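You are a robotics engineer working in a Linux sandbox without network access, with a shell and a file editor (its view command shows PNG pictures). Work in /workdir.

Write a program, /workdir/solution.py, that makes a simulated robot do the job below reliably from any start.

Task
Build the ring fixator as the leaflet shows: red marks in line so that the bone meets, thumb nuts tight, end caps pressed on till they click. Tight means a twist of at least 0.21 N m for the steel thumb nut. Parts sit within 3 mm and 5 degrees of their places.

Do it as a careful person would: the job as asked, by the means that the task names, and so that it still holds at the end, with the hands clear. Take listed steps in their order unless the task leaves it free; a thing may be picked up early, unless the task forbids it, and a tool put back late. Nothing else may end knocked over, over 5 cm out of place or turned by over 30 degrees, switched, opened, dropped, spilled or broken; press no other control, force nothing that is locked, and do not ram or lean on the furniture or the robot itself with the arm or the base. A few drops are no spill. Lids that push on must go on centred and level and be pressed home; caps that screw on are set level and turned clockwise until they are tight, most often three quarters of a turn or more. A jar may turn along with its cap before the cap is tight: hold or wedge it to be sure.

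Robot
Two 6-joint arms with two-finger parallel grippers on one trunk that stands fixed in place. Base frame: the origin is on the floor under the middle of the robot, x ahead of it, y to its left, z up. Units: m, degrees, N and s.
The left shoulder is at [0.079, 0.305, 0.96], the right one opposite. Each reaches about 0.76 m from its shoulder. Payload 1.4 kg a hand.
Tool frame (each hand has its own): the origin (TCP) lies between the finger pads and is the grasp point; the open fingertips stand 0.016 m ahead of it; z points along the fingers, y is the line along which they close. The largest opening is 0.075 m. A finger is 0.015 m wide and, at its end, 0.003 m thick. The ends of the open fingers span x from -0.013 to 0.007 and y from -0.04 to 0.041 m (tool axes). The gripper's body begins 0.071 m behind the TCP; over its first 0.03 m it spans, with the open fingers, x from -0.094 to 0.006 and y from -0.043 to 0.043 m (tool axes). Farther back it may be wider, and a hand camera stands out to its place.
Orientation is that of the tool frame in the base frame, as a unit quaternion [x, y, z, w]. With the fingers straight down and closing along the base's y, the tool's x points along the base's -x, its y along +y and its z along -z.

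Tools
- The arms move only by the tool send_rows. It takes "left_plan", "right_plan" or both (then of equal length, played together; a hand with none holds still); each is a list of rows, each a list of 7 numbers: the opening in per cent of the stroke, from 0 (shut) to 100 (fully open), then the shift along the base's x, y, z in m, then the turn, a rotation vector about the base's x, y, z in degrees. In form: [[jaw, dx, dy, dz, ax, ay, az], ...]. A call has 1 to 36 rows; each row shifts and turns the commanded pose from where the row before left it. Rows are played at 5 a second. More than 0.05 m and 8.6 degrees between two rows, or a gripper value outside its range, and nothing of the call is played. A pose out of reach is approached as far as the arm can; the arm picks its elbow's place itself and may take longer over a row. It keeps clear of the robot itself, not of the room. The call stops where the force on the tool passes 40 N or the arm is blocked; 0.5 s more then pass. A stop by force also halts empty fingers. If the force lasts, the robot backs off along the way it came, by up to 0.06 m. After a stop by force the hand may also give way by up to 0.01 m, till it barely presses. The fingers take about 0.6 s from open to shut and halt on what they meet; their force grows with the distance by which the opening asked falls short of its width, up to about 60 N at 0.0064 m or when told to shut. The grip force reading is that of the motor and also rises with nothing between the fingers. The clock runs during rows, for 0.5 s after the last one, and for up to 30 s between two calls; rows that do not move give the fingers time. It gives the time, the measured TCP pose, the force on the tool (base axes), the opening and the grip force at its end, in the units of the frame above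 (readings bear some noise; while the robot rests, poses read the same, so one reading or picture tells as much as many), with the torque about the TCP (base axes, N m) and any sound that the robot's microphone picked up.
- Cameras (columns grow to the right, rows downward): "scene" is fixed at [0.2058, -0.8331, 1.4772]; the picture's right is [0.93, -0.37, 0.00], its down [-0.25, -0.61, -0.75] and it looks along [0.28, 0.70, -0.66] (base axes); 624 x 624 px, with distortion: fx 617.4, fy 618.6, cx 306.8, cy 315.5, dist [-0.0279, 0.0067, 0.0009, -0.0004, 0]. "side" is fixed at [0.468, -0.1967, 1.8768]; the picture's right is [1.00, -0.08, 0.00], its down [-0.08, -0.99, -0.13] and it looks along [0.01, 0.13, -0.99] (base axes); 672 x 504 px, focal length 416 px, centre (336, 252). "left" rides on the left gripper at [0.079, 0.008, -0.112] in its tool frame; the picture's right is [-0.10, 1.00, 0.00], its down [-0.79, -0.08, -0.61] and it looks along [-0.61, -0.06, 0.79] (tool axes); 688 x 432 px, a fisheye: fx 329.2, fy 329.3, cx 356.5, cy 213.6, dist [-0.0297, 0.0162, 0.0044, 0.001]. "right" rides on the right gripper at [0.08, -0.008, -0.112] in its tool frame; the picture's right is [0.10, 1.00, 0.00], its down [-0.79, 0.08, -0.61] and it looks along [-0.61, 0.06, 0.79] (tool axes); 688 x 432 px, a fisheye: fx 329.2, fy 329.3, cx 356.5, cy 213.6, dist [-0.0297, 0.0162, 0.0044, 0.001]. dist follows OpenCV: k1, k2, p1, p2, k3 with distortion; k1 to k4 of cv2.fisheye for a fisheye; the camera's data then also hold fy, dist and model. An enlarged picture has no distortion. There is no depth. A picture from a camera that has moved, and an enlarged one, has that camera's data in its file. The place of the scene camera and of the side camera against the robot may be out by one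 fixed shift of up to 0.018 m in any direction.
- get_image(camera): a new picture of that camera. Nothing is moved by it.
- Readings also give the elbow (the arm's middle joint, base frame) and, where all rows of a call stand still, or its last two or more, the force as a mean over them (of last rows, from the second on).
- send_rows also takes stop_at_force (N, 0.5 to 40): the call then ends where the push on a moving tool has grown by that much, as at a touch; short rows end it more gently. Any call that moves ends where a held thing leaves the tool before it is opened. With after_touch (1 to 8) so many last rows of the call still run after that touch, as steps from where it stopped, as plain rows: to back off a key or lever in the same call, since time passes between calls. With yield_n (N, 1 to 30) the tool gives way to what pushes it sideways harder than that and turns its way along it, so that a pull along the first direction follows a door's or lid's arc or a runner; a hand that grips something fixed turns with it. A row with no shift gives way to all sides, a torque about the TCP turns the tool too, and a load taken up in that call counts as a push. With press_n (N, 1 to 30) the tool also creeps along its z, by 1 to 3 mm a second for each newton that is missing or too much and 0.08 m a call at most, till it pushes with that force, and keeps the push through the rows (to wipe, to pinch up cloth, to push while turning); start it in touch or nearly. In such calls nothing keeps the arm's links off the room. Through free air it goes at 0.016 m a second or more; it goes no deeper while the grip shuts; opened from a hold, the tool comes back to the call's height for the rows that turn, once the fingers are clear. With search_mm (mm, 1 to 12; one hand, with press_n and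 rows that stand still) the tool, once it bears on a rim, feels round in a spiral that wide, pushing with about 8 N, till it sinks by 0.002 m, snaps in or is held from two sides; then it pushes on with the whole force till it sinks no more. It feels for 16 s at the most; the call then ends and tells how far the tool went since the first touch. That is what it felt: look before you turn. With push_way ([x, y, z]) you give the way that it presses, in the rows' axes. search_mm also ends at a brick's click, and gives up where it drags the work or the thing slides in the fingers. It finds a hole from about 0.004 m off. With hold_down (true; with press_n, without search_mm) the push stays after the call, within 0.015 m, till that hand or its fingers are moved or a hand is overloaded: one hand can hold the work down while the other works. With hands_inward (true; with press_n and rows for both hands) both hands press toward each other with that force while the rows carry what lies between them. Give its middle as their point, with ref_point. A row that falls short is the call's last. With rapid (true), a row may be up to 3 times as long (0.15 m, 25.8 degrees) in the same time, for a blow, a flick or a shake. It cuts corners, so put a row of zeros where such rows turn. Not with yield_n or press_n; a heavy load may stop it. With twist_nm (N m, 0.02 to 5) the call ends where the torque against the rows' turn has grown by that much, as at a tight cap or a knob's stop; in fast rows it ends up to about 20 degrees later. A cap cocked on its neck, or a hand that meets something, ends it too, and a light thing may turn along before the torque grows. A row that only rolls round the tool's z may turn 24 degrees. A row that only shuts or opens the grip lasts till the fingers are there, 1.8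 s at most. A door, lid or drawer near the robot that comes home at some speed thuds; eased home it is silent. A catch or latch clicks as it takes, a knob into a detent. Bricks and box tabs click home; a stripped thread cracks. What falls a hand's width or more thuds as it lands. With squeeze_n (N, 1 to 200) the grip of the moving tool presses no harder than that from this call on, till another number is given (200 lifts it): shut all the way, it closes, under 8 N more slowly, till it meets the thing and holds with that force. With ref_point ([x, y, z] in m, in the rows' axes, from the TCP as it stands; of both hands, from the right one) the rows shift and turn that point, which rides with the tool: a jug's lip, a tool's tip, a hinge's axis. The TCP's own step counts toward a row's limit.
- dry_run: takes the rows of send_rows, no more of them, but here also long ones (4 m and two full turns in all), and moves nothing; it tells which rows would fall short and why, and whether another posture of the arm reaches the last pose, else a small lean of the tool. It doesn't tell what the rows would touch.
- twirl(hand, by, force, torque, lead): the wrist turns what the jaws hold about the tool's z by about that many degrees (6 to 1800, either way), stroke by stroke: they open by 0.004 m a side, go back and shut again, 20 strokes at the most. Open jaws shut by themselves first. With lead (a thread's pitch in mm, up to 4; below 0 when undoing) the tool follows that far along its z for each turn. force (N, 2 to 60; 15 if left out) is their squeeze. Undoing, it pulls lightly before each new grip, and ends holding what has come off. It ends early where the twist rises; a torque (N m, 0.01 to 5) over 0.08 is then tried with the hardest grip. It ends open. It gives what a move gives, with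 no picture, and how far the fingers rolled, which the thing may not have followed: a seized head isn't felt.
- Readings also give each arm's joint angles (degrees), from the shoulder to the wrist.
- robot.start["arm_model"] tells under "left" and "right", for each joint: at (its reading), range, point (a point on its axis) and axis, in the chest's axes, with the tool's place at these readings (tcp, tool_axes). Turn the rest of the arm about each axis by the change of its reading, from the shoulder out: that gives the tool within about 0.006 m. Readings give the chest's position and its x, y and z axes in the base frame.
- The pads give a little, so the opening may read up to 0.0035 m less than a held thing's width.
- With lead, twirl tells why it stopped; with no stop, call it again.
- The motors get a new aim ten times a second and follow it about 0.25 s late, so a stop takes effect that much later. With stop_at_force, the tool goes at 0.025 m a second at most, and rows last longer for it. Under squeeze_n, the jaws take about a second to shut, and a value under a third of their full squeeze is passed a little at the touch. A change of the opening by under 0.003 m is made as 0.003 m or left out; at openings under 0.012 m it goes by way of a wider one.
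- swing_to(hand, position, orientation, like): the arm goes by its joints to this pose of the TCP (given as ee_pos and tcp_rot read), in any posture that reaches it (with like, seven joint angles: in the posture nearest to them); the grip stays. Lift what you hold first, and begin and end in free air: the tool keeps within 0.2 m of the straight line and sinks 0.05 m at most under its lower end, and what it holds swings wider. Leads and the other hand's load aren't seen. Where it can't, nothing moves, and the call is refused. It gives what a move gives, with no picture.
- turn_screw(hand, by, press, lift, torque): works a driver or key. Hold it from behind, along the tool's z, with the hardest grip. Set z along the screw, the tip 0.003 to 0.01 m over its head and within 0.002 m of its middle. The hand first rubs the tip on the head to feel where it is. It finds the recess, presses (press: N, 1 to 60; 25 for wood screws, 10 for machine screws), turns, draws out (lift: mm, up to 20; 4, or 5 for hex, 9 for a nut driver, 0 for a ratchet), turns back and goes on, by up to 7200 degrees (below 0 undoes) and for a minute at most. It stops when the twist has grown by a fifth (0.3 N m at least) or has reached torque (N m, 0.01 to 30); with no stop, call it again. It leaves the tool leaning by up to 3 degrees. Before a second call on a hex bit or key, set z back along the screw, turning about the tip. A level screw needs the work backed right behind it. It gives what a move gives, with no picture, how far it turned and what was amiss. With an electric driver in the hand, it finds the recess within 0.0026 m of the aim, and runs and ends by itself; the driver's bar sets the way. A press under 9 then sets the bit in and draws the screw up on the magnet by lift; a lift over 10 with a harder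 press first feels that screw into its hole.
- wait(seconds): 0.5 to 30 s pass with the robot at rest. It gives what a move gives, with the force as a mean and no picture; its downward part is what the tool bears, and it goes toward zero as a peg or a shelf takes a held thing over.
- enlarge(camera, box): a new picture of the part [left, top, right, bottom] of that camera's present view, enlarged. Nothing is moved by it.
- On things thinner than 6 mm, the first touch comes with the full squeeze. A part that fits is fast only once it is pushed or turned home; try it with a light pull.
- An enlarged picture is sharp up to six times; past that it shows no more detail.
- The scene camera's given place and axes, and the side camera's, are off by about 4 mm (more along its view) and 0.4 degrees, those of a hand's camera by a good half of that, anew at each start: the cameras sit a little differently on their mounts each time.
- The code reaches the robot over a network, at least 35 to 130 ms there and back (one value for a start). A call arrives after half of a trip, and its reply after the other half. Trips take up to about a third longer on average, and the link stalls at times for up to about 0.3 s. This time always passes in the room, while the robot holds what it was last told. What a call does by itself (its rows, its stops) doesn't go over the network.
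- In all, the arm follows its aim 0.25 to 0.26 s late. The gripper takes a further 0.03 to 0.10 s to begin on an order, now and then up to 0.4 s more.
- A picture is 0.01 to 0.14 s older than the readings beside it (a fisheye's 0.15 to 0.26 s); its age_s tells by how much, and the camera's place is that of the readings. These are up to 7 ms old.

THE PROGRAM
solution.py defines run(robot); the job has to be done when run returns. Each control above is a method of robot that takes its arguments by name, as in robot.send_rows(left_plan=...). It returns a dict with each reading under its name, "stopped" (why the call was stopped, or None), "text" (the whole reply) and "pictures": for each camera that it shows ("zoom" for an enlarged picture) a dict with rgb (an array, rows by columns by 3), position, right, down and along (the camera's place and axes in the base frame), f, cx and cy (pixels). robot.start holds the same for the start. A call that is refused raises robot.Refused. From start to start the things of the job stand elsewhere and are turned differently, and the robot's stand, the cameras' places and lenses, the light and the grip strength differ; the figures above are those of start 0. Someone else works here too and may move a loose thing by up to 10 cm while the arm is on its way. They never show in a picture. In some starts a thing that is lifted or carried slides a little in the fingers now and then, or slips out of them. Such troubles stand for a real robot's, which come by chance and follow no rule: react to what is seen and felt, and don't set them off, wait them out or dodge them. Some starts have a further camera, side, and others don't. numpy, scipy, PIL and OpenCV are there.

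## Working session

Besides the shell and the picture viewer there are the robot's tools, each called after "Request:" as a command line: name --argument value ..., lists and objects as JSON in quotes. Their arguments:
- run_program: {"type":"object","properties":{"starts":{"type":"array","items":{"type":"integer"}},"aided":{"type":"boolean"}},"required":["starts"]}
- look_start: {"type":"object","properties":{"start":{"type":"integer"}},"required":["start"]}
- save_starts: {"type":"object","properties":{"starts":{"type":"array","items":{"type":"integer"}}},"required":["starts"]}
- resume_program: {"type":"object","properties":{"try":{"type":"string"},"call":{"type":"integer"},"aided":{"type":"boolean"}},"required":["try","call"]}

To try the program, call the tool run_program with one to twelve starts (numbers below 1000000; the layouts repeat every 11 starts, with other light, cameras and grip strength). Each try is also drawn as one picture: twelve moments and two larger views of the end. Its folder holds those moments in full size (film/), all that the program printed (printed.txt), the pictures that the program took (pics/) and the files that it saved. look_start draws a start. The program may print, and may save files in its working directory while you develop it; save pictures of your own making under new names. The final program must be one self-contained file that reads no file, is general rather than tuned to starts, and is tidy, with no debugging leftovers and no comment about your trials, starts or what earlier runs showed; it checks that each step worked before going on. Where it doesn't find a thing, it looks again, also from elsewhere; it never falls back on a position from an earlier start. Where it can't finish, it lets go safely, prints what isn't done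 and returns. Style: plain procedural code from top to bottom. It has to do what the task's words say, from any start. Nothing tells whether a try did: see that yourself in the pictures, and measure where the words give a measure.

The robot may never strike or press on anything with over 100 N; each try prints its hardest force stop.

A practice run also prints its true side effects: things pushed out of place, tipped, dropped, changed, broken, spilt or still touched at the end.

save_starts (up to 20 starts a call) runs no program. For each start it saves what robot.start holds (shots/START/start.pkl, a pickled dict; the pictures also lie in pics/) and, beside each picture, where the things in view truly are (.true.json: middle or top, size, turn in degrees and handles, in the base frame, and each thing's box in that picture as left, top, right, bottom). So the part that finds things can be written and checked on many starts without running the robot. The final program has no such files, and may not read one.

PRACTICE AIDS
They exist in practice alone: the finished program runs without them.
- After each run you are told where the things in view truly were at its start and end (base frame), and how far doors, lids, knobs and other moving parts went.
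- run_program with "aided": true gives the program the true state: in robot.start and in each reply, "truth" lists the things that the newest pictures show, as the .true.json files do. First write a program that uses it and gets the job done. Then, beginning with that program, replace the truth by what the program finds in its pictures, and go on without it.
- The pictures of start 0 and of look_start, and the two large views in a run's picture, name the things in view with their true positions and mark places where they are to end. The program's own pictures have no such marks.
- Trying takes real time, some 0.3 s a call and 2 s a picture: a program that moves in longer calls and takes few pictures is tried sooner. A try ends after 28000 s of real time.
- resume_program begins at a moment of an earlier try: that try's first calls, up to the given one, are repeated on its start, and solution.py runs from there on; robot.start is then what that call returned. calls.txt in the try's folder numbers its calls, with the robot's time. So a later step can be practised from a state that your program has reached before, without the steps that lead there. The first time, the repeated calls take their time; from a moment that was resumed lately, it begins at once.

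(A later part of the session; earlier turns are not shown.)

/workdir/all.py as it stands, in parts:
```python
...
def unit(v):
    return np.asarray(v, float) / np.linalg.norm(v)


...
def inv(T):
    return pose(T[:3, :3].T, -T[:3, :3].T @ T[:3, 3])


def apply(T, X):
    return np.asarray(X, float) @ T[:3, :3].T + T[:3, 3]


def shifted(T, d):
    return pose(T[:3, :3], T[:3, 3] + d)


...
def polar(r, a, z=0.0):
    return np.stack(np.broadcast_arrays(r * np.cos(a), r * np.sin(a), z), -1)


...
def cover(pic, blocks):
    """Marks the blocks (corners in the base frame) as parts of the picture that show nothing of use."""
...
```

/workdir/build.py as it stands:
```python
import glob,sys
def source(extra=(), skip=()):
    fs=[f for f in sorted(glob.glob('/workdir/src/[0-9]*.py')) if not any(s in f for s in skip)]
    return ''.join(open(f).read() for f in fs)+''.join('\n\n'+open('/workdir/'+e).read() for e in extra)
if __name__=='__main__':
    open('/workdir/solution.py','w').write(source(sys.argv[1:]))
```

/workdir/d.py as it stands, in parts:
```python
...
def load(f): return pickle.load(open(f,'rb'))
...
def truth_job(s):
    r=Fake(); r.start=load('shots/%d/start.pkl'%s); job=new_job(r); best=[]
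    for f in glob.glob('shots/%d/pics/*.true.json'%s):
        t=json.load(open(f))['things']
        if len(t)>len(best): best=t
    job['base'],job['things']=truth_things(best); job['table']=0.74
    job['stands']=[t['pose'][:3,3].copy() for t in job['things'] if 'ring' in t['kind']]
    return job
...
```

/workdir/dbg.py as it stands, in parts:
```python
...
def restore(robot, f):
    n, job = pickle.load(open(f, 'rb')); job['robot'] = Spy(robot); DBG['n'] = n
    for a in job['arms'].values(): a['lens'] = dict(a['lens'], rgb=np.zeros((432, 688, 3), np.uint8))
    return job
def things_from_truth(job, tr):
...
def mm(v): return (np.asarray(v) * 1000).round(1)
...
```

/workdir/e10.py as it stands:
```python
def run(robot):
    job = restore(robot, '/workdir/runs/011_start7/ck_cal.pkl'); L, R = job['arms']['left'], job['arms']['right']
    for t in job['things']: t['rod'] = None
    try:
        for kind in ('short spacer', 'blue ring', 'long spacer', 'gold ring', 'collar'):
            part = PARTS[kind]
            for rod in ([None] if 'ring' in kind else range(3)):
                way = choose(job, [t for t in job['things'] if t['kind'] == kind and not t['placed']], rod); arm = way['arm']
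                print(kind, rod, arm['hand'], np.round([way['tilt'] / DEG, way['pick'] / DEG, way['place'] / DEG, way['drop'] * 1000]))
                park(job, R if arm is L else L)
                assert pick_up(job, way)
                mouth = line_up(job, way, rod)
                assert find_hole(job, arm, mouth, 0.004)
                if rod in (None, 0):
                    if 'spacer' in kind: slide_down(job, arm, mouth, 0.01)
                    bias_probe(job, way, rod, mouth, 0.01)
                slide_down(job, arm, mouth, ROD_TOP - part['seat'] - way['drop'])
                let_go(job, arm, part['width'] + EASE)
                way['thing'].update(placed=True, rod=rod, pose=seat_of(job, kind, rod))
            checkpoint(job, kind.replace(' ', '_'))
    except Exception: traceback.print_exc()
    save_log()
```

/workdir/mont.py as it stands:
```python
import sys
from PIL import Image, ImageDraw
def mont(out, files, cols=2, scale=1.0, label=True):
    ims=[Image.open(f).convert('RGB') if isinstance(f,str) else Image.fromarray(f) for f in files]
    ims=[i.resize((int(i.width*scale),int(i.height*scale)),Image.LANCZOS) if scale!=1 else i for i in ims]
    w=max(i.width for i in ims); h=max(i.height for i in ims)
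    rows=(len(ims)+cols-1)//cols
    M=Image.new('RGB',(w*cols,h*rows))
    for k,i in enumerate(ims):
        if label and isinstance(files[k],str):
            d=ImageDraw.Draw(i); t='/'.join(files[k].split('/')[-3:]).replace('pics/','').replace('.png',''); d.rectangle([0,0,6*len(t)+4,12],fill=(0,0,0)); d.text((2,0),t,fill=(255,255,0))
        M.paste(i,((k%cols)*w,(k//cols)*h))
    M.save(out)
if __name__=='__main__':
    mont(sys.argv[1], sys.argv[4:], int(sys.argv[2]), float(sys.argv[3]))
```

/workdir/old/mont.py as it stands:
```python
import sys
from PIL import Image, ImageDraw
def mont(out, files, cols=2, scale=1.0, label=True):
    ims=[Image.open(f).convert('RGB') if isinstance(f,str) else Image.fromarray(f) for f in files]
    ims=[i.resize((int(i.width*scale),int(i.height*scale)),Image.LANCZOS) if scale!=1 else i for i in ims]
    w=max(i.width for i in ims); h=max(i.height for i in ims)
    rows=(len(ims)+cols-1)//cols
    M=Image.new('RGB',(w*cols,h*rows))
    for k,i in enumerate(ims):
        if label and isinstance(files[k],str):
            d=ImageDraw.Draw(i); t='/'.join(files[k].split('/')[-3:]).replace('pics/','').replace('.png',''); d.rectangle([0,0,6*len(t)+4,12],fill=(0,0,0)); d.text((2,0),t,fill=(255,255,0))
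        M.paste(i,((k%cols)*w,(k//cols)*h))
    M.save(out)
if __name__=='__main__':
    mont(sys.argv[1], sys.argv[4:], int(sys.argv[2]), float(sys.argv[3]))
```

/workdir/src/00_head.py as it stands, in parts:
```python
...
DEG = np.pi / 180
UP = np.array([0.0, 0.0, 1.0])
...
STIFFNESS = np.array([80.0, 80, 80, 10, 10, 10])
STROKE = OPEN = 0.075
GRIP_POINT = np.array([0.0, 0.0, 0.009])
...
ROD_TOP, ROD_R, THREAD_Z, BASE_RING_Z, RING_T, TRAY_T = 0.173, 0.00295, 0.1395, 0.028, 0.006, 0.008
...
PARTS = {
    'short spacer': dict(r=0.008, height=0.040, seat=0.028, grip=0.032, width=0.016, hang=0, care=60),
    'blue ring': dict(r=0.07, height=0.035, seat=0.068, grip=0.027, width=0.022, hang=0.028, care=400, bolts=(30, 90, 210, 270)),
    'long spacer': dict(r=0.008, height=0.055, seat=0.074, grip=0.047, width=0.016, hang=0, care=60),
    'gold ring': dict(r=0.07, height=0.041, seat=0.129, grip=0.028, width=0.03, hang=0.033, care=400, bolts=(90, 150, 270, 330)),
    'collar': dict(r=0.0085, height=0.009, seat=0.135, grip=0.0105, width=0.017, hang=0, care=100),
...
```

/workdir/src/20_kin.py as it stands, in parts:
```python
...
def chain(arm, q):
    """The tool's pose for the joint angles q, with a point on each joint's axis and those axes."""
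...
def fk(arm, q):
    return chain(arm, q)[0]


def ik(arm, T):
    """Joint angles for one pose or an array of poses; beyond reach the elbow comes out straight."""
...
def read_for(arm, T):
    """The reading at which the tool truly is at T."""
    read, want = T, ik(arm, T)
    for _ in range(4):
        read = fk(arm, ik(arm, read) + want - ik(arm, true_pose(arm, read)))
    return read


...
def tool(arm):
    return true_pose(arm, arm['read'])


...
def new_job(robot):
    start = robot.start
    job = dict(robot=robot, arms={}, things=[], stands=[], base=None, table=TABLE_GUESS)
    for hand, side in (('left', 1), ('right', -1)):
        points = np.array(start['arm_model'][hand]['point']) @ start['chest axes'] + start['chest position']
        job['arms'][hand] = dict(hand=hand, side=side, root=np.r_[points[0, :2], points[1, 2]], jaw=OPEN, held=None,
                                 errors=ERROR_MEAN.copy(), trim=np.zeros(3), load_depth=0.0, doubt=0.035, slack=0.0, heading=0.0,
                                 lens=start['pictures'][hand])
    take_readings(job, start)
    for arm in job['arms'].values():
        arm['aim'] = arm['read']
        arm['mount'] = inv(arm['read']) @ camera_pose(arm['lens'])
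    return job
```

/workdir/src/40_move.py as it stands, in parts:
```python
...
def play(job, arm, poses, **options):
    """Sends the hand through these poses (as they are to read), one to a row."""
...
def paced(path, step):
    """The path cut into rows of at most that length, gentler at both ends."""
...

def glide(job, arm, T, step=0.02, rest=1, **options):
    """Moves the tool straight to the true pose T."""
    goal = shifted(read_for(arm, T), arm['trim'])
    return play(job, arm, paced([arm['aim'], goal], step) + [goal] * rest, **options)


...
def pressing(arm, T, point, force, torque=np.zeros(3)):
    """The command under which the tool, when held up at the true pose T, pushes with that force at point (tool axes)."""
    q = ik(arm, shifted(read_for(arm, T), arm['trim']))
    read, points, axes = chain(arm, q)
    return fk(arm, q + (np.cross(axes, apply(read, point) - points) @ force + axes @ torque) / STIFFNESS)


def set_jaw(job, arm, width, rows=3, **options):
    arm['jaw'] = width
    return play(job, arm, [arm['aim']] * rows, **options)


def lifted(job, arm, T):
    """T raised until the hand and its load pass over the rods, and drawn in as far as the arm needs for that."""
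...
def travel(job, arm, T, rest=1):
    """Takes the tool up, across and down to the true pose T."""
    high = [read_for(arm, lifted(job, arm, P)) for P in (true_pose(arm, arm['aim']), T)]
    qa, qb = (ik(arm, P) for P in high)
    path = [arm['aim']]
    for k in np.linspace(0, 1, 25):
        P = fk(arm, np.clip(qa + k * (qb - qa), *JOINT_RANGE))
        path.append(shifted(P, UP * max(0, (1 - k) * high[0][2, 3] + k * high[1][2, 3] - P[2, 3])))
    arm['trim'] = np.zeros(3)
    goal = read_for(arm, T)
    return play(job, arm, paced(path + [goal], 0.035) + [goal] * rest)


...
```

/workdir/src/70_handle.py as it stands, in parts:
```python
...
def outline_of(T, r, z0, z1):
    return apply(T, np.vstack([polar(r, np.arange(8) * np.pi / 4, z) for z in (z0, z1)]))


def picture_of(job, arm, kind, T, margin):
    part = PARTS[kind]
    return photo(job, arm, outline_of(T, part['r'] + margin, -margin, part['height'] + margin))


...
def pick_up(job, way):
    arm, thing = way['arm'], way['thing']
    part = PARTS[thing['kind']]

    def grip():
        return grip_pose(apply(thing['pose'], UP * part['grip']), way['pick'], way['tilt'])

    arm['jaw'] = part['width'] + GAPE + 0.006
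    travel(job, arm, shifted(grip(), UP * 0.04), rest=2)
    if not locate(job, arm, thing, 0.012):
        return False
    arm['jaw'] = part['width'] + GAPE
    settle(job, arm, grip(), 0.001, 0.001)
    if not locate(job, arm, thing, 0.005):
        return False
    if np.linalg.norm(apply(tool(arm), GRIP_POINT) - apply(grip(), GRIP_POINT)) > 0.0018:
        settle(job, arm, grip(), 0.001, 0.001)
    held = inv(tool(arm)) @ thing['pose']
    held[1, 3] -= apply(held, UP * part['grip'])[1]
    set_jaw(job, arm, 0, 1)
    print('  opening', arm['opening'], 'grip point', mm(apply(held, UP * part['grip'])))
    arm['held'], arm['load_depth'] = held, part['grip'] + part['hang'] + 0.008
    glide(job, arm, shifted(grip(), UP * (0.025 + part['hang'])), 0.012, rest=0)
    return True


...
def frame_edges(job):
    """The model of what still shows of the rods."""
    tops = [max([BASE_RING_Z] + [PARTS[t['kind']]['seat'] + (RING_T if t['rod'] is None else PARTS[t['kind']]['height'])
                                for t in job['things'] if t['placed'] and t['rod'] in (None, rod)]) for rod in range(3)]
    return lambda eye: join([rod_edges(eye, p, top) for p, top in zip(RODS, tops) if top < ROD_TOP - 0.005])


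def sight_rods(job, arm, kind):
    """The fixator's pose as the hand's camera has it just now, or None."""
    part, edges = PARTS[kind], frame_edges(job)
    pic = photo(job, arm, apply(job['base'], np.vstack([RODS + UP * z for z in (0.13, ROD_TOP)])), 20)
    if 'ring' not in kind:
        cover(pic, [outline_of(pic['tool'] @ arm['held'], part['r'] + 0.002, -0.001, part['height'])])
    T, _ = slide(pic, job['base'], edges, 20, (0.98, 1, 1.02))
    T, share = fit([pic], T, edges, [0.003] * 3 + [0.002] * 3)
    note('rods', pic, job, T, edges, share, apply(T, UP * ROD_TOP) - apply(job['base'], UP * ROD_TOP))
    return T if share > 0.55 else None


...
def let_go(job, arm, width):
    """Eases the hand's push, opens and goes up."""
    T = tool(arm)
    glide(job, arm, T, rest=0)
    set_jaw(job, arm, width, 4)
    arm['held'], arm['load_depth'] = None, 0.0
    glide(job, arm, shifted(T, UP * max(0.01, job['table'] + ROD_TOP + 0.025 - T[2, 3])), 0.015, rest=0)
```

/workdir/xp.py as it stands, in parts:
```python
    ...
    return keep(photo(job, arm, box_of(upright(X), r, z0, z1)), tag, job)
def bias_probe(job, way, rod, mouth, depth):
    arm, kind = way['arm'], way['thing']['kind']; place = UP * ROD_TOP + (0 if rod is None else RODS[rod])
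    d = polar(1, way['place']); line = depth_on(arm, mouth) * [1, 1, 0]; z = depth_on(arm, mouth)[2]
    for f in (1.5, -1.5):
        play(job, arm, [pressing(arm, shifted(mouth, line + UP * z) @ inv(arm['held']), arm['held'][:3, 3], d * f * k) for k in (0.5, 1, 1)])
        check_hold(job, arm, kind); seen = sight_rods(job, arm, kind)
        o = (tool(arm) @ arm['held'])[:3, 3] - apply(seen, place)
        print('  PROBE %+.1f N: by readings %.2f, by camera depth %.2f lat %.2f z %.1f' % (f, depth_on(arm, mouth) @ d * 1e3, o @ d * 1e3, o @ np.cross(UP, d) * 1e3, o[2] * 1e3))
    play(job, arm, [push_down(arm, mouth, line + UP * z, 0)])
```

Request:
resume_program --try "runs/011_start7" --call 45 --aided true

```text
start 7: the program ran to its end; ended at 234 s after 101 calls; force stops 0; side effects: fix mid is still touched; picture: runs/015_start7/film.png
truly, at the start (base frame, m): fixator base middle [0.483, -0.05, 0.826], turned -90.0 degrees; blue fixator ring middle [0.531, 0.146, 0.788], turned -6.0 degrees; gold fixator ring middle [0.464, -0.254, 0.786], turned -178.0 degrees; long spacer middle [0.471, 0.331, 0.775], turned -98.0 degrees; short spacer middle [0.478, 0.386, 0.768], turned -98.0 degrees; steel collar middle [0.501, -0.403, 0.752], turned -81.0 degrees; long spacer middle [0.525, 0.324, 0.775], turned -98.0 degrees; short spacer middle [0.533, 0.378, 0.768], turned -98.0 degrees; steel collar middle [0.555, -0.394, 0.752], turned -81.0 degrees; long spacer middle [0.58, 0.316, 0.775], turned -98.0 degrees; short spacer middle [0.587, 0.371, 0.768], turned -98.0 degrees; steel collar middle [0.61, -0.386, 0.752], turned -81.0 degrees; steel thumb nut middle [0.509, -0.452, 0.755], turned -81.0 degrees; end cap middle [0.517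, -0.502, 0.756], turned -81.0 degrees; steel thumb nut middle [0.563, -0.444, 0.755], turned -81.0 degrees; end cap middle [0.571, -0.493, 0.756], turned -81.0 degrees
truly, at the end (base frame, m): fixator base middle [0.483, -0.05, 0.826], turned -90.0 degrees; blue fixator ring middle [0.483, -0.05, 0.924], turned -90.0 degrees; gold fixator ring middle [0.464, -0.254, 0.786], turned -178.0 degrees; long spacer middle [0.469, 0.329, 0.775], turned -97.0 degrees; short spacer middle [0.543, -0.051, 0.788], turned -83.0 degrees; steel collar middle [0.501, -0.403, 0.752], turned -81.0 degrees; long spacer middle [0.523, 0.322, 0.775], turned -97.0 degrees; short spacer middle [0.452, 0.002, 0.788], turned -72.0 degrees; steel collar middle [0.555, -0.394, 0.752], turned -81.0 degrees; long spacer middle [0.578, 0.316, 0.775], turned -97.0 degrees; short spacer middle [0.453, -0.102, 0.788], turned -94.0 degrees; steel collar middle [0.61, -0.386, 0.752], turned -81.0 degrees; steel thumb nut middle [0.509, -0.452, 0.755], turned -81.0 degrees; end cap middle [0.517, -0.502, 0.756], turned -81.0 degrees; steel thumb nut middle [0.563, -0.444, 0.755], turned -81.0 degrees; end cap middle [0.571, -0.493, 0.756], turned -81.0 degrees
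10.0 F [ 1.6 -1.5 -0.3] Tq [ 0.   -0.02  0.02] op 14.7
  061_hold share 0.88 d [ 0.1 -0.  -0.1] [ 0.2 -0.1 -0. ]
  062_rods share 0.83 d [-0.1 -0.4  0.2] 
  PROBE +1.5 N: by readings 0.21, by camera depth -0.06 lat 0.81 z -12.4
  064_hold share 0.88 d [ 0. -0. -0.] [-0.1 -0.   0. ]
  065_rods share 0.85 d [-0.4  0.3 -0.2] 
  PROBE -1.5 N: by readings -2.14, by camera depth -1.66 lat 0.15 z -14.0
  slid [  -0.6    2.3 -119.2] of 119.4 F [ 0.5 -0.6  0.8] Tq [-0.02  0.04 -0.02] op 14.7
short spacer 1 left [ 35. -60. -36.  37.]
  078_locate share 0.95 d [-1.4  0.8  1.4] 
  081_locate share 0.98 d [-0.5  0.9  0.3] 
  opening 0.0149 grip point [-0.6  0.   8. ]
  085_hold share 0.97 d [-1.2  0.5 -0. ] [ 0.9  0.1 -0. ]
  088_rods share 0.91 d [0.1 0.2 0.2] 
  off [-0.1  0.2  2.1] mm [ 0.3  0.2 -0.1] deg
  pressed [-1.2  1.3 -5.3]
  slid [  -1.1    1.1 -107.2] of 107.8 F [0.9 0.5 0.2] Tq [0.01 0.   0.01] op 14.7
short spacer 2 left [ 35. -51. -48.  37.]
  101_locate share 0.99 d [-1.7  1.8  1.3] 
  105_locate share 0.99 d [0.1 0.2 0.4] 
  opening 0.0147 grip point [0.2 0.  9.1]
  109_hold share 0.97 d [-1.4  0.3 -0.1] [0.4 0.3 0. ]
  113_rods share 0.93 d [-0.2 -0.   0.5] 
  off [0.  0.8 2.1] mm [0.6 0.3 0. ] deg
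  pressed [-1.3  1.5 -8.2]
  slid [  -1.1    1.6 -106.9] of 107.8 F [-0.5  0.1 -0.4] Tq [-0.01  0.02  0.01] op 14.7
checkpoint short_spacer call 129 clock 203.5
blue ring None left [ 30.  36. -48.   0.]
  131_locate share 0.96 d [ 1.   1.5 -4.8] 
  135_locate share 0.90 d [-0.6 -2.  -0. ] 
  opening 0.0224 grip point [ 1.1 -0.   9.5]
  140_hold share 0.89 d [-0.4 -0.7  1.5] [ 0.1 -0.2  0.1]
  144_rods share 0.58 d [ 0.  -0.3  0.1] 
  off [-1.9  1.7 -0.2] mm [1.3 1.3 0.1] deg
  146_rods share 0.54 d [ 0.1 -0.2  0.2] 
Traceback (most recent call last):
  File "solution.py", line 1139, in run
    assert find_hole(job, arm, mouth, 0.004)
           ~~~~~~~~~^^^^^^^^^^^^^^^^^^^^^^^^
  File "solution.py", line 962, in find_hole
    play(job, arm, [push_down(arm, mouth, UP * z, f) for z, f in ((0.002, 0), (0, 0), (-0.001, 0.6), (-0.001, 1.2), (-0.001, 1.8), (-0.001, 1.8))])
                    ~~~~~~~~~^^^^^^^^^^^^^^^^^^^^^^^
  File "solution.py", line 957, in push_down
    return pressing(arm, shifted(mouth, d) @ inv(arm['held']), arm['held'][:3, 3], -UP * force)
                         ~~~~~~~^^^^^^^^^^
  File "solution.py", line 94, in shifted
    return pose(T[:3, :3], T[:3, 3] + d)
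                ~^^^^^^^^
TypeError: 'NoneType' object is not subscriptable
```

```bash
cd /workdir && r=runs/015_start7; python3 mont.py tmp/m.png 2 1 $r/p_131_locate.png $r/p_135_locate.png $r/p_140_hold.png $r/p_144_rods.png
```

```text
(no output)
```

View /workdir/tmp/m.png

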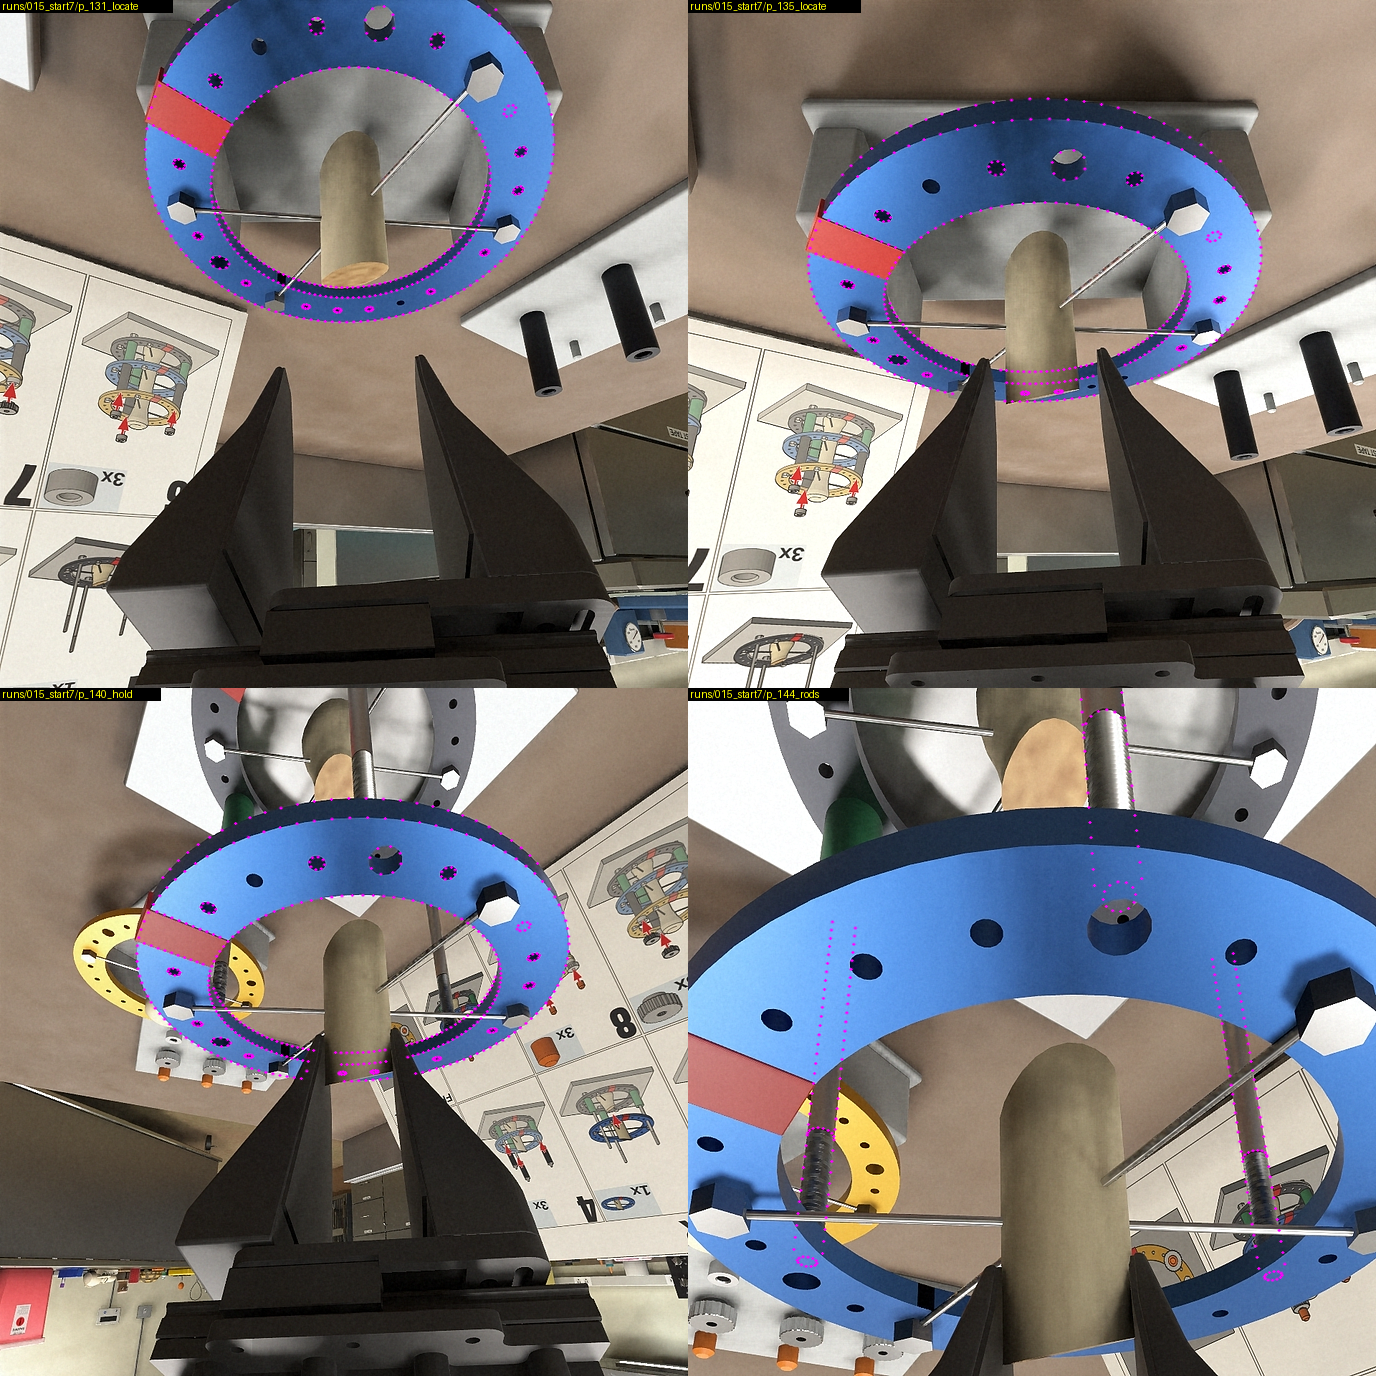

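```bash
cd /workdir && python3 - <<'EOF'
s=open('src/40_move.py').read()
a=s.index('def glide('); b=s.index('def set_jaw(')
s=s[:a]+'''def command(arm, T, force=np.zeros(3), torque=np.zeros(3)):
    """What to ask for, so that the tool comes to the true pose T, or, held up there, pushes its load with that force and torque."""
    q = ik(arm, read_for(arm, T))
    read, points, axes = chain(arm, q)
    point = apply(read, GRIP_POINT if arm['held'] is None else arm['held'][:3, 3])
    return fk(arm, q + arm['trim'] + (np.cross(axes, point - points) @ (force + arm['weight'] * UP) + axes @ torque) / STIFFNESS)


def glide(job, arm, T, step=0.02, rest=1, **options):
    """Moves the tool straight to the true pose T."""
    goal = command(arm, T)
    return play(job, arm, paced([arm['aim'], goal], step) + [goal] * rest, **options)


def approach(job, arm, T):
    """Comes down to the true pose T, always from the same side, so that the joints' play and friction come out alike each time."""
    aside = np.cross(UP, unit((T[:3, 3] - arm['root']) * [1, 1, 0])) * arm['side']
    goal = command(dict(arm, slack=arm['side']), T)
    steps = [shifted(goal, s * aside + z * UP) for s, z in ((0.0035, 0.008), (0.002, 0.006), (0.0007, 0.004), (0, 0.002), (0, 0))]
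    return play(job, arm, paced([arm['aim'], steps[0]], 0.012) + steps)


def settle(job, arm, T, across=0.0007, along=0.001, tries=4):
    """Approaches T, and trims the command until the tool rests there, within these bounds sideways and in height."""
    point = GRIP_POINT if arm['held'] is None else arm['held'][:3, 3]
    for _ in range(tries):
        approach(job, arm, T)
        off = apply(T, point) - apply(tool(arm), point)
        print('   settle', mm(off), (arm['trim'] / DEG).round(2))
        if np.hypot(*off[:2]) < across and abs(off[2]) < along:
            return True
        arm['trim'] = np.clip(arm['trim'] + 0.8 * (ik(arm, T) - ik(arm, tool(arm))), -TRIM_LIMIT, TRIM_LIMIT)
    return False


'''+s[b:]
s=s.replace('''    arm['trim'] = np.zeros(3)
    goal = read_for(arm, T)
    return play(job, arm, paced(path''','''    goal = command(arm, T)
    return play(job, arm, paced(path''')
s=s.replace("high = [read_for(arm, lifted(job, arm, P)) for P in","high = [command(arm, lifted(job, arm, P)) for P in")
open('src/40_move.py','w').write(s)
s=open('src/20_kin.py').read()
s=s.replace("trim=np.zeros(3), load_depth=0.0,","trim=np.zeros(6), weight=0.0, load_depth=0.0,")
open('src/20_kin.py','w').write(s)
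s=open('src/00_head.py').read()
s=s.replace("STROKE = OPEN","TRIM_LIMIT = np.array([0.6, 1.2, 1.5, 2.5, 1.5, 1.5]) * DEG\nSTROKE = OPEN")
s=s.replace("width=0.022, hang=0.028, care=400,","width=0.024, hang=0.028, care=400, weight=0.9,").replace("hang=0.033, care=400,","hang=0.033, care=400, weight=1.0,")
open('src/00_head.py','w').write(s)
s=open('src/70_handle.py').read()
s=s.replace("return pressing(arm, shifted(mouth, d) @ inv(arm['held']), arm['held'][:3, 3], -UP * force)","return command(arm, shifted(mouth, d) @ inv(arm['held']), -UP * force)")
s=s.replace("arm['held'], arm['load_depth'] = held, part['grip'] + part['hang'] + 0.008","arm.update(held=held, weight=part.get('weight', 0.1), load_depth=part['grip'] + part['hang'] + 0.008)")
s=s.replace("arm['held'], arm['load_depth'] = None, 0.0","arm.update(held=None, weight=0.0, load_depth=0.0)")
s=s.replace('''    if 'ring' not in kind:
        cover(pic, [outline_of(pic['tool'] @ arm['held'], part['r'] + 0.002, -0.001, part['height'])])
''','''    cover(pic, blocks_of(kind, pic['tool'] @ arm['held']))
''')
s=s.replace('''def picture_of(''','''def blocks_of(kind, T):
    """A part as convex blocks, a little larger than it is."""
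    part = PARTS[kind]
    if 'ring' not in kind:
        return [outline_of(T, part['r'] + 0.002, -0.001, part['height'])]
    cuts = [[polar(r, a, z) for r in (0.0485, 0.072) for z in (-0.0005, RING_T + 0.0005)] for a in np.arange(25) * np.pi / 12]
    return [apply(T, a + b) for a, b in zip(cuts, cuts[1:])] + [outline_of(T, part['width'] / 2 + 0.002, -part['hang'], part['height'])]


def picture_of(''')
s=s.replace("    part, edges = PARTS[kind], frame_edges(job)\n","    edges = frame_edges(job)\n")
open('src/70_handle.py','w').write(s)
s=open('dbg.py').read()
s=s.replace("np.zeros((432, 688, 3), np.uint8))\n    return job","np.zeros((432, 688, 3), np.uint8)); a.setdefault('weight', 0.0); a['trim'] = a['trim'] if len(a['trim']) == 6 else np.zeros(6)\n    return job")
open('dbg.py','w').write(s)
s=open('xp.py').read()
s=s.replace("pressing(arm, shifted(mouth, line + UP * z) @ inv(arm['held']), arm['held'][:3, 3], d * f * k)","command(arm, shifted(mouth, line + UP * z) @ inv(arm['held']), d * f * k)")
s=s[s.index('def bias_probe'):]
open('xp.py','w').write(s)
s=open('e10.py').read()
s=s.replace("runs/011_start7/ck_cal.pkl","runs/015_start7/ck_short_spacer.pkl").replace("    for t in job['things']: t['rod'] = None\n","").replace("('short spacer', 'blue ring',","('blue ring',")
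open('e10.py','w').write(s)
EOF
python3 build.py dbg.py xp.py e10.py
```

```text
(no output)
```

Request:
resume_program --try "runs/015_start7" --call 129 --aided true

```text
start 7: the program ran to its end; ended at 558 s after 229 calls; force stops 0; side effects: none; picture: runs/016_start7/film.png
truly, at the start (base frame, m): fixator base middle [0.483, -0.05, 0.826], turned -90.0 degrees; blue fixator ring middle [0.531, 0.146, 0.788], turned -6.0 degrees; gold fixator ring middle [0.464, -0.254, 0.786], turned -178.0 degrees; long spacer middle [0.471, 0.331, 0.775], turned -98.0 degrees; short spacer middle [0.478, 0.386, 0.768], turned -98.0 degrees; steel collar middle [0.501, -0.403, 0.752], turned -81.0 degrees; long spacer middle [0.525, 0.324, 0.775], turned -98.0 degrees; short spacer middle [0.533, 0.378, 0.768], turned -98.0 degrees; steel collar middle [0.555, -0.394, 0.752], turned -81.0 degrees; long spacer middle [0.58, 0.316, 0.775], turned -98.0 degrees; short spacer middle [0.587, 0.371, 0.768], turned -98.0 degrees; steel collar middle [0.61, -0.386, 0.752], turned -81.0 degrees; steel thumb nut middle [0.509, -0.452, 0.755], turned -81.0 degrees; end cap middle [0.517, -0.502, 0.756], turned -81.0 degrees; steel thumb nut middle [0.563, -0.444, 0.755], turned -81.0 degrees; end cap middle [0.571, -0.493, 0.756], turned -81.0 degrees
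truly, at the end (base frame, m): fixator base middle [0.483, -0.05, 0.826], turned -90.0 degrees; blue fixator ring middle [0.483, -0.05, 0.816], turned -89.0 degrees; gold fixator ring middle [0.483, -0.05, 0.875], turned -90.0 degrees; long spacer middle [0.543, -0.05, 0.841], turned -70.0 degrees; short spacer middle [0.543, -0.051, 0.788], turned -82.0 degrees; steel collar middle [0.543, -0.05, 0.879], turned 37.0 degrees; long spacer middle [0.453, 0.001, 0.841], turned -89.0 degrees; short spacer middle [0.452, 0.002, 0.788], turned -72.0 degrees; steel collar middle [0.453, 0.001, 0.879], turned 11.0 degrees; long spacer middle [0.453, -0.103, 0.841], turned -87.0 degrees; short spacer middle [0.453, -0.102, 0.788], turned -94.0 degrees; steel collar middle [0.61, -0.386, 0.752], turned -81.0 degrees; steel thumb nut middle [0.509, -0.452, 0.755], turned -81.0 degrees; end cap middle [0.517, -0.502, 0.756], turned -81.0 degrees; steel thumb nut middle [0.563, -0.444, 0.755], turned -81.0 degrees; end cap middle [0.571, -0.493, 0.756], turned -81.0 degrees
ight [ 35. -78.  15.   1.]
  323_locate share 0.96 d [ 0.2 -2.7  1.2] 
   settle [ 0.1 -0.1 -0.6] [-0.11  0.76 -1.06  0.43 -0.16 -0.03]
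  325_locate share 0.99 d [ 0.   0.8 -0.3] 
  opening 0.0158 grip point [1.1 0.  9.4]
  329_hold share 0.98 d [-0.2  2.  -0.5] [-0.5  0.3  0. ]
   settle [-0.7 -1.  -1.9] [-0.11  0.76 -1.06  0.43 -0.16 -0.03]
   settle [-0.5 -1.  -0.5] [-0.19  0.66 -0.61  0.19 -0.23  0.19]
   settle [ 0.1 -0.7 -0.8] [-0.25  0.59 -0.47  0.23 -0.27  0.22]
  333_rods share 0.72 d [-0.3 -0.5 -0.5] 
  off [ 1.2 -0.4  5.3] mm [-0.   0.   0.1] deg
   settle [0.2 0.4 1.7] [-0.25  0.59 -0.47  0.23 -0.27  0.22]
  335_rods share 0.70 d [ 0.4 -0.9  0. ] 
  off [0.1 1.  1.8] mm [ 0.3  0.2 -0. ] deg
   settle [0.3 0.4 1.6] [-0.25  0.59 -0.47  0.23 -0.27  0.22]
  337_rods share 0.74 d [ 0.2 -0.3 -0. ] 
  off [-0.9  0.3  2.4] mm [ 0.2  0.2 -0. ] deg
  pressed [-1.6 -1.1 -8.7]
  slid [ -0.6  -2.1 -37. ] of 36.7 F [ 0.6  0.5 -0.2] Tq [-0.02  0.04 -0.03] op 15.8
collar 2 right [ 35. -60. -18.   1.]
  345_locate share 0.87 d [-0.1  0.2  5.2] 
   settle [  15.5  -28.9 -139.4] [-0.25  0.59 -0.47  0.23 -0.27  0.22]
   settle [  17.8  -23.4 -126.6] [-0.6   1.2   1.5  -2.5   0.73  1.5 ]
   settle [  17.7  -22.6 -127.5] [-0.6   1.2   1.5  -2.5   1.01  1.5 ]
   settle [  18.4  -22.7 -126.5] [-0.6   1.2   1.5  -2.5   0.93  1.5 ]
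  350_locate share 0.88 d [-0.3 -1.  -3.2] 
   settle [  18.6  -23.6 -126.9] [-0.6  1.2  1.5 -2.5  0.9  1.5]
   settle [  19.   -23.4 -127. ] [-0.6   1.2   1.5  -2.5   0.81  1.5 ]
   settle [  18.8  -23.7 -127.1] [-0.6   1.2   1.5  -2.5   0.68  1.5 ]
   settle [  19.5  -24.1 -126.6] [-0.6   1.2   1.5  -2.5   0.63  1.5 ]
  opening 0.0 grip point [ 44.7  -0.  131.2]
  358_hold share 0.55 d [-18.9  16.9  -0.9] [ 8.   4.2 -0.2]
Traceback (most recent call last):
  File "solution.py", line 1106, in run
    assert find_hole(job, arm, mouth, 0.004)
           ~~~~~~~~~^^^^^^^^^^^^^^^^^^^^^^^^
  File "solution.py", line 972, in find_hole
    play(job, arm, [push_down(arm, mouth, UP * z, f) for z, f in ((0.002, 0), (0, 0), (-0.001, 0.6), (-0.001, 1.2), (-0.001, 1.8), (-0.001, 1.8))])
                    ~~~~~~~~~^^^^^^^^^^^^^^^^^^^^^^^
  File "solution.py", line 967, in push_down
    return command(arm, shifted(mouth, d) @ inv(arm['held']), -UP * force)
                        ~~~~~~~^^^^^^^^^^
  File "solution.py", line 95, in shifted
    return pose(T[:3, :3], T[:3, 3] + d)
                ~^^^^^^^^
TypeError: 'NoneType' object is not subscriptable
```

```bash
cd /workdir && grep -v "settle" runs/016_start7/printed.txt | cut -c1-130 | head -90; ls runs/016_start7/film
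```

```text
blue ring None left [ 30.  36. -48.   0.]
  131_locate share 0.96 d [ 1.   1.1 -4.7] 
  136_locate share 0.91 d [-1.4 -0.9 -0.4] 
  opening 0.0222 grip point [1.1 0.  9. ]
  140_hold share 0.89 d [-0.6 -0.5 -0.3] [ 0.1 -0.2  0. ]
  144_rods share 0.88 d [0.4 0.2 0.1] 
  off [-1.3 -0.2 -0.2] mm [ 0.1  0.5 -0.1] deg
  147_rods share 0.87 d [0.2 0.1 0.1] 
  off [ 0.  -0.3  4.1] mm [0.1 0.  0.2] deg
  pressed [-1.8  1.6 -6.7]
  150_hold share 0.88 d [ 0. -0.  0.] [-0.  0.  0.]
  151_rods share 0.85 d [ 0.6 -0.4  0.4] 
  PROBE +1.5 N: by readings 0.34, by camera depth -0.26 lat -0.60 z -9.0
  153_hold share 0.88 d [ 0. -0. -0.] [-0. -0. -0.]
  154_rods share 0.88 d [-0.5  0.1 -0.2] 
  PROBE -1.5 N: by readings -2.82, by camera depth -2.27 lat -0.23 z -7.9
  slid [  -2.2    0.8 -103.2] of 105.0 F [-0.3  0.9 -2. ] Tq [-0.03  0.   -0.03] op 22.2
checkpoint blue_ring call 168 clock 261.8
long spacer 0 left [ 45. -63. -36.   0.]
  170_locate share 1.00 d [-1.8  0.8  0.6] 
  173_locate share 0.98 d [-0.   0.  -0.3] 
  opening 0.0146 grip point [0.8 0.  9.8]
  177_hold share 0.99 d [-1.4  1.2  0. ] [ 0.5 -0.2  0. ]
  180_rods share 0.92 d [ 0.8  0.9 -0.2] 
  off [-1.2 -1.1  5.2] mm [-0.1  0.3 -0.3] deg
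  182_rods share 0.90 d [0.6 0.5 0.1] 
  off [0.5 0.7 3.1] mm [-0.   0.4 -0.2] deg
  185_rods share 0.91 d [ 0.1  0.  -0.2] 
  off [0.8 0.  5.2] mm [-0.   0.2  0.2] deg
  pressed [-1.2  1.6 -8.1]
  slid [ -1.6   1.2 -14. ] of 10.0 F [ 0.4  0.1 -0.5] Tq [-0.03  0.   -0.04] op 14.6
  189_hold share 0.91 d [-0.1  0.1  0. ] [ 0.  0. -0.]
  190_rods share 0.93 d [ 0.4 -0.1  0.4] 
  PROBE +1.5 N: by readings 0.30, by camera depth -0.03 lat 0.27 z -13.2
  192_hold share 0.92 d [ 0.1 -0.1 -0. ] [-0.  0.  0.]
  193_rods share 0.93 d [-0.6 -0.1 -0.1] 
  PROBE -1.5 N: by readings -2.16, by camera depth -1.63 lat 1.06 z -14.5
  slid [ -0.5   2.  -97.4] of 99.0 F [0.4 1.5 0.8] Tq [0.02 0.05 0.01] op 14.6
long spacer 1 left [ 35. -66. -60.   0.]
  207_locate share 0.99 d [-1.4  1.4  0.7] 
  210_locate share 0.98 d [ 0.1 -0.3  0.5] 
  opening 0.0146 grip point [0.  0.  9.4]
  214_hold share 0.97 d [-1.   0.5  0.2] [ 0.5 -0.1  0. ]
  218_rods share 0.89 d [-0.1 -0.1  0. ] 
  off [-0.4  0.9  2. ] mm [0.2 0.2 0. ] deg
  220_rods share 0.94 d [-0.4 -0.2  0.2] 
  off [0.8 0.1 4.2] mm [-0.   0.1 -0. ] deg
  pressed [-0.7  2.  -5.4]
  slid [ -0.1   1.9 -97.7] of 99.0 F [ 1.4 -0.5  0.5] Tq [-0.01  0.03  0.  ] op 14.4
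long spacer 2 left [ 35. -57. -48.   0.]
  236_locate share 0.99 d [-1.8  0.6  0.6] 
  241_locate share 0.99 d [0.2 1.3 0.5] 
  opening 0.0147 grip point [ 0.3  0.  10. ]
  247_hold share 0.98 d [-1.4  0.8 -0.1] [ 0.4 -0.   0. ]
  251_rods share 0.91 d [-0.2 -0.1  0.4] 
  off [-0.5  0.   4.5] mm [-0.2  0.2 -0.1] deg
  pressed [-1.6  1.3 -6.4]
  slid [ -0.6   0.9 -93.7] of 99.0 F [ 1.  -0.9  0.5] Tq [-0.01  0.   -0.03] op 14.7
checkpoint long_spacer call 264 clock 409.4
gold ring None right [ 35. -61.  27.   0.]
  267_locate share 0.87 d [ 0.2 -0.1 -1.6] 
  270_locate share 0.85 d [-0.2  0.1  0.1] 
  opening 0.0354 grip point [0.7 0.  9.6]
  274_hold share 0.84 d [-0.5 -0.7  0.4] [-0.1 -0.4  0. ]
  278_rods share 0.90 d [-0.1 -0.3  0.7] 
  off [-0.7 -0.3  1.9] mm [-0.3 -0.1  0.1] deg
  pressed [-1.3 -0.9 -3.5]
  circled [-1.8 -0.8 -8.3]
  282_hold share 0.84 d [ 0.   0.  -0.1] [0. 0. 0.]
  283_rods share 0.78 d [ 2.   0.9 -1.7] 
  PROBE +1.5 N: by readings 1.36, by camera depth -1.07 lat 0.44 z -6.5
  285_hold share 0.83 d [ 0.  0. -0.] [ 0.  -0.1 -0. ]
  286_rods share 0.77 d [ 2.5  1.2 -4.3] 
  PROBE -1.5 N: by readings -1.75, by camera depth -4.79 lat -0.11 z -4.2
  slid [ -1.2  -0.5 -42.3] of 44.0 F [ 0.5  0.2 -2.4] Tq [0.01 0.02 0.  ] op 35.4
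checkpoint gold_ring call 295 clock 461.2
collar 0 right [ 35. -84.  33.   1.]
  297_locate share 0.95 d [-0.6 -3.2  1.5] 
  300_locate share 1.00 d [ 0.5  1.5 -0.2] 
  opening 0.0158 grip point [ 1.3 -0.   8.6]
  304_hold share 0.98 d [-0.   1.5 -0.2] [-0.6  0.2 -0. ]
  308_rods share 0.94 d [-0.  -0.6  0. ] 
  off [ 0.3 -0.8  3.6] mm [ 0.1 -0.1  0.3] deg
  pressed [-1.4 -1.2 -6.8]
  311_hold share 0.97 d [ 0. -0. -0.] [ 0.  -0.1 -0. ]
  312_rods share 0.89 d [ 0.5 -0.3  0.2] 
  PROBE +1.5 N: by readings 0.53, by camera depth -0.08 lat -0.37 z -9.1
  314_hold share 0.94 d [0.  0.1 0. ] [ 0. -0.  0.]
  315_rods share 0.89 d [-0.2 -0.3 -0.1] 
  PROBE -1.5 N: by readings -2.09, by camera depth -2.14 lat -0.99 z -9.7
00_65s.png
01_90s.png
02_108s.png
03_140s.png
04_168s.png
05_197s.png
06_234s.png
07_279s.png
08_330s.png
09_409s.png
10_484s.png
11_558s.png
```

View /workdir/runs/016_start7/film.png

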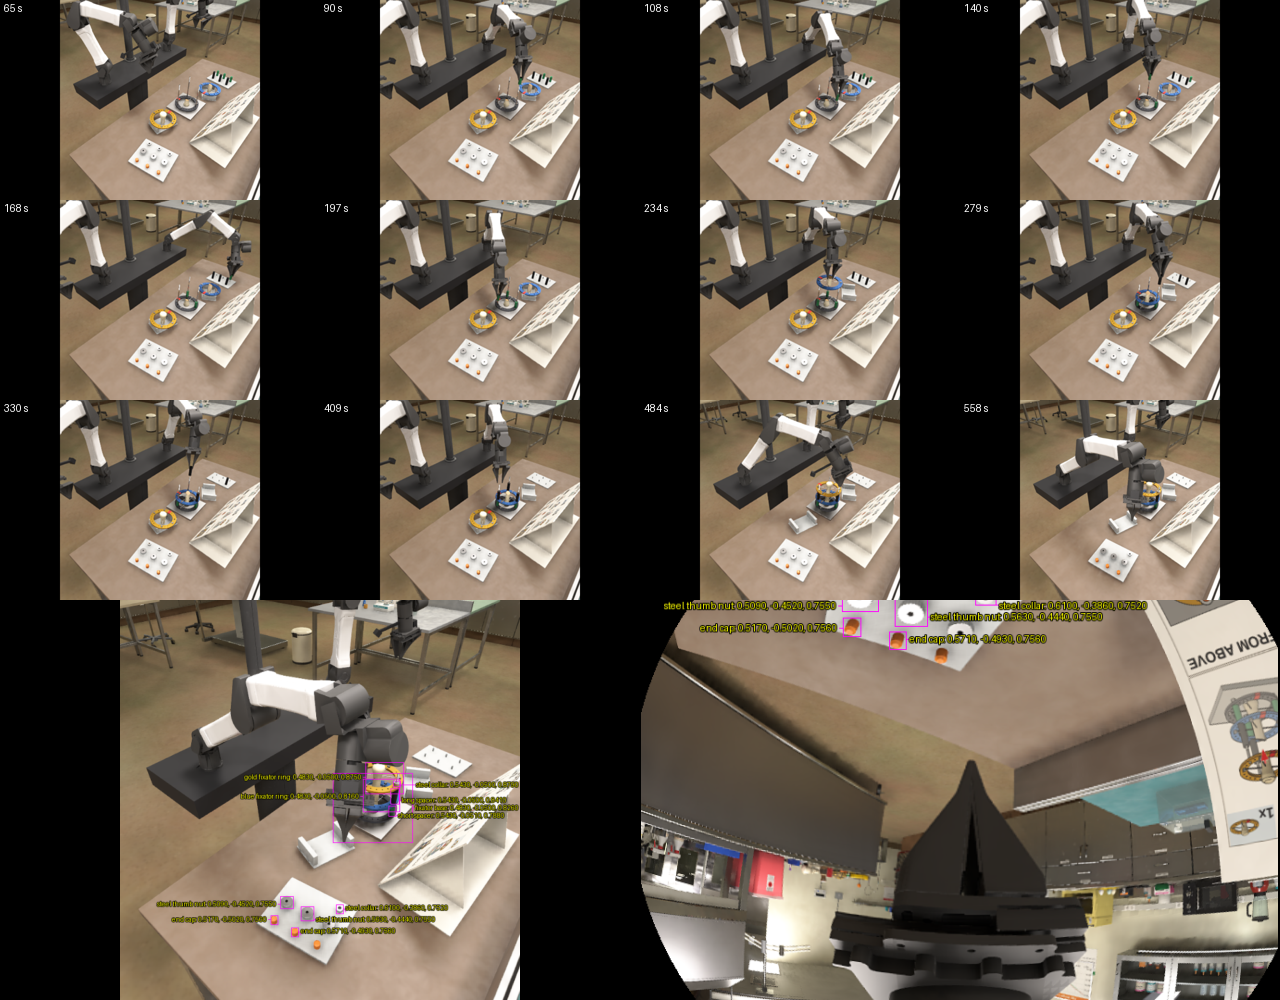

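```bash
cd /workdir && cat > t25.py <<'EOF'
from d import *
log=load('runs/016_start7/log.pkl')
job=truth_job(7); R=job['arms']['right']
for n,name,kw,rep in log:
    if 341<=n<=347 or n in (356,357):
        rows=np.array(kw.get('right_plan',[[0]*7]))
        print(n,name,len(rows),rows[:,1:4].sum(0).round(3),rep['clock'],rep['right_ee_pos'],rep['right_joint angles'],rep['right_force'],rep['stopped'],[l for l in rep['text'].split('\n') if l.split(':')[0] not in rep])
print(set(l[:60] for n,name,kw,rep in log if name=='send_rows' for l in rep['text'].split('\n') if l.split(':')[0] not in rep))
EOF
python3 t25.py
```

```text
341 send_rows 1 [0.002 0.001 0.003] 530.7 [0.4519, -0.0032, 0.892] [39.4, 32.4, 0.0, 85.9, 31.6, 102.3, 22.9] [1.2, 1.5, 0.2] None []
342 send_rows 4 [0. 0. 0.] 532.4 [0.4522, -0.0034, 0.8917] [39.3, 32.4, 0.0, 85.9, 31.5, 102.3, 22.9] [-0.8, 0.6, -0.3] None []
343 send_rows 4 [ 0.    -0.001  0.042] 533.8 [0.4509, -0.0039, 0.9301] [39.3, 30.9, 0.0, 79.1, 40.3, 102.3, 22.8] [-2.1, -1.8, -0.5] None []
344 send_rows 20 [ 0.155 -0.377 -0.135] 537.1 [0.593, -0.3537, 0.936] [-1.1, 61.2, 0.0, 22.9, 78.3, 116.3, 50.2] [-1.7, -0.5, -0.5] None []Traceback (most recent call last):
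  File "/workdir/t25.py", line 7, in <module>
    print(n,name,len(rows),rows[:,1:4].sum(0).round(3),rep['clock'],rep['right_ee_pos'],rep['right_joint angles'],rep['right_force'],rep['stopped'],[l for l in rep['text'].split('\n') if l.split(':')[0] not in rep])
                                                       ~~~^^^^^^^^^
KeyError: 'clock'
```

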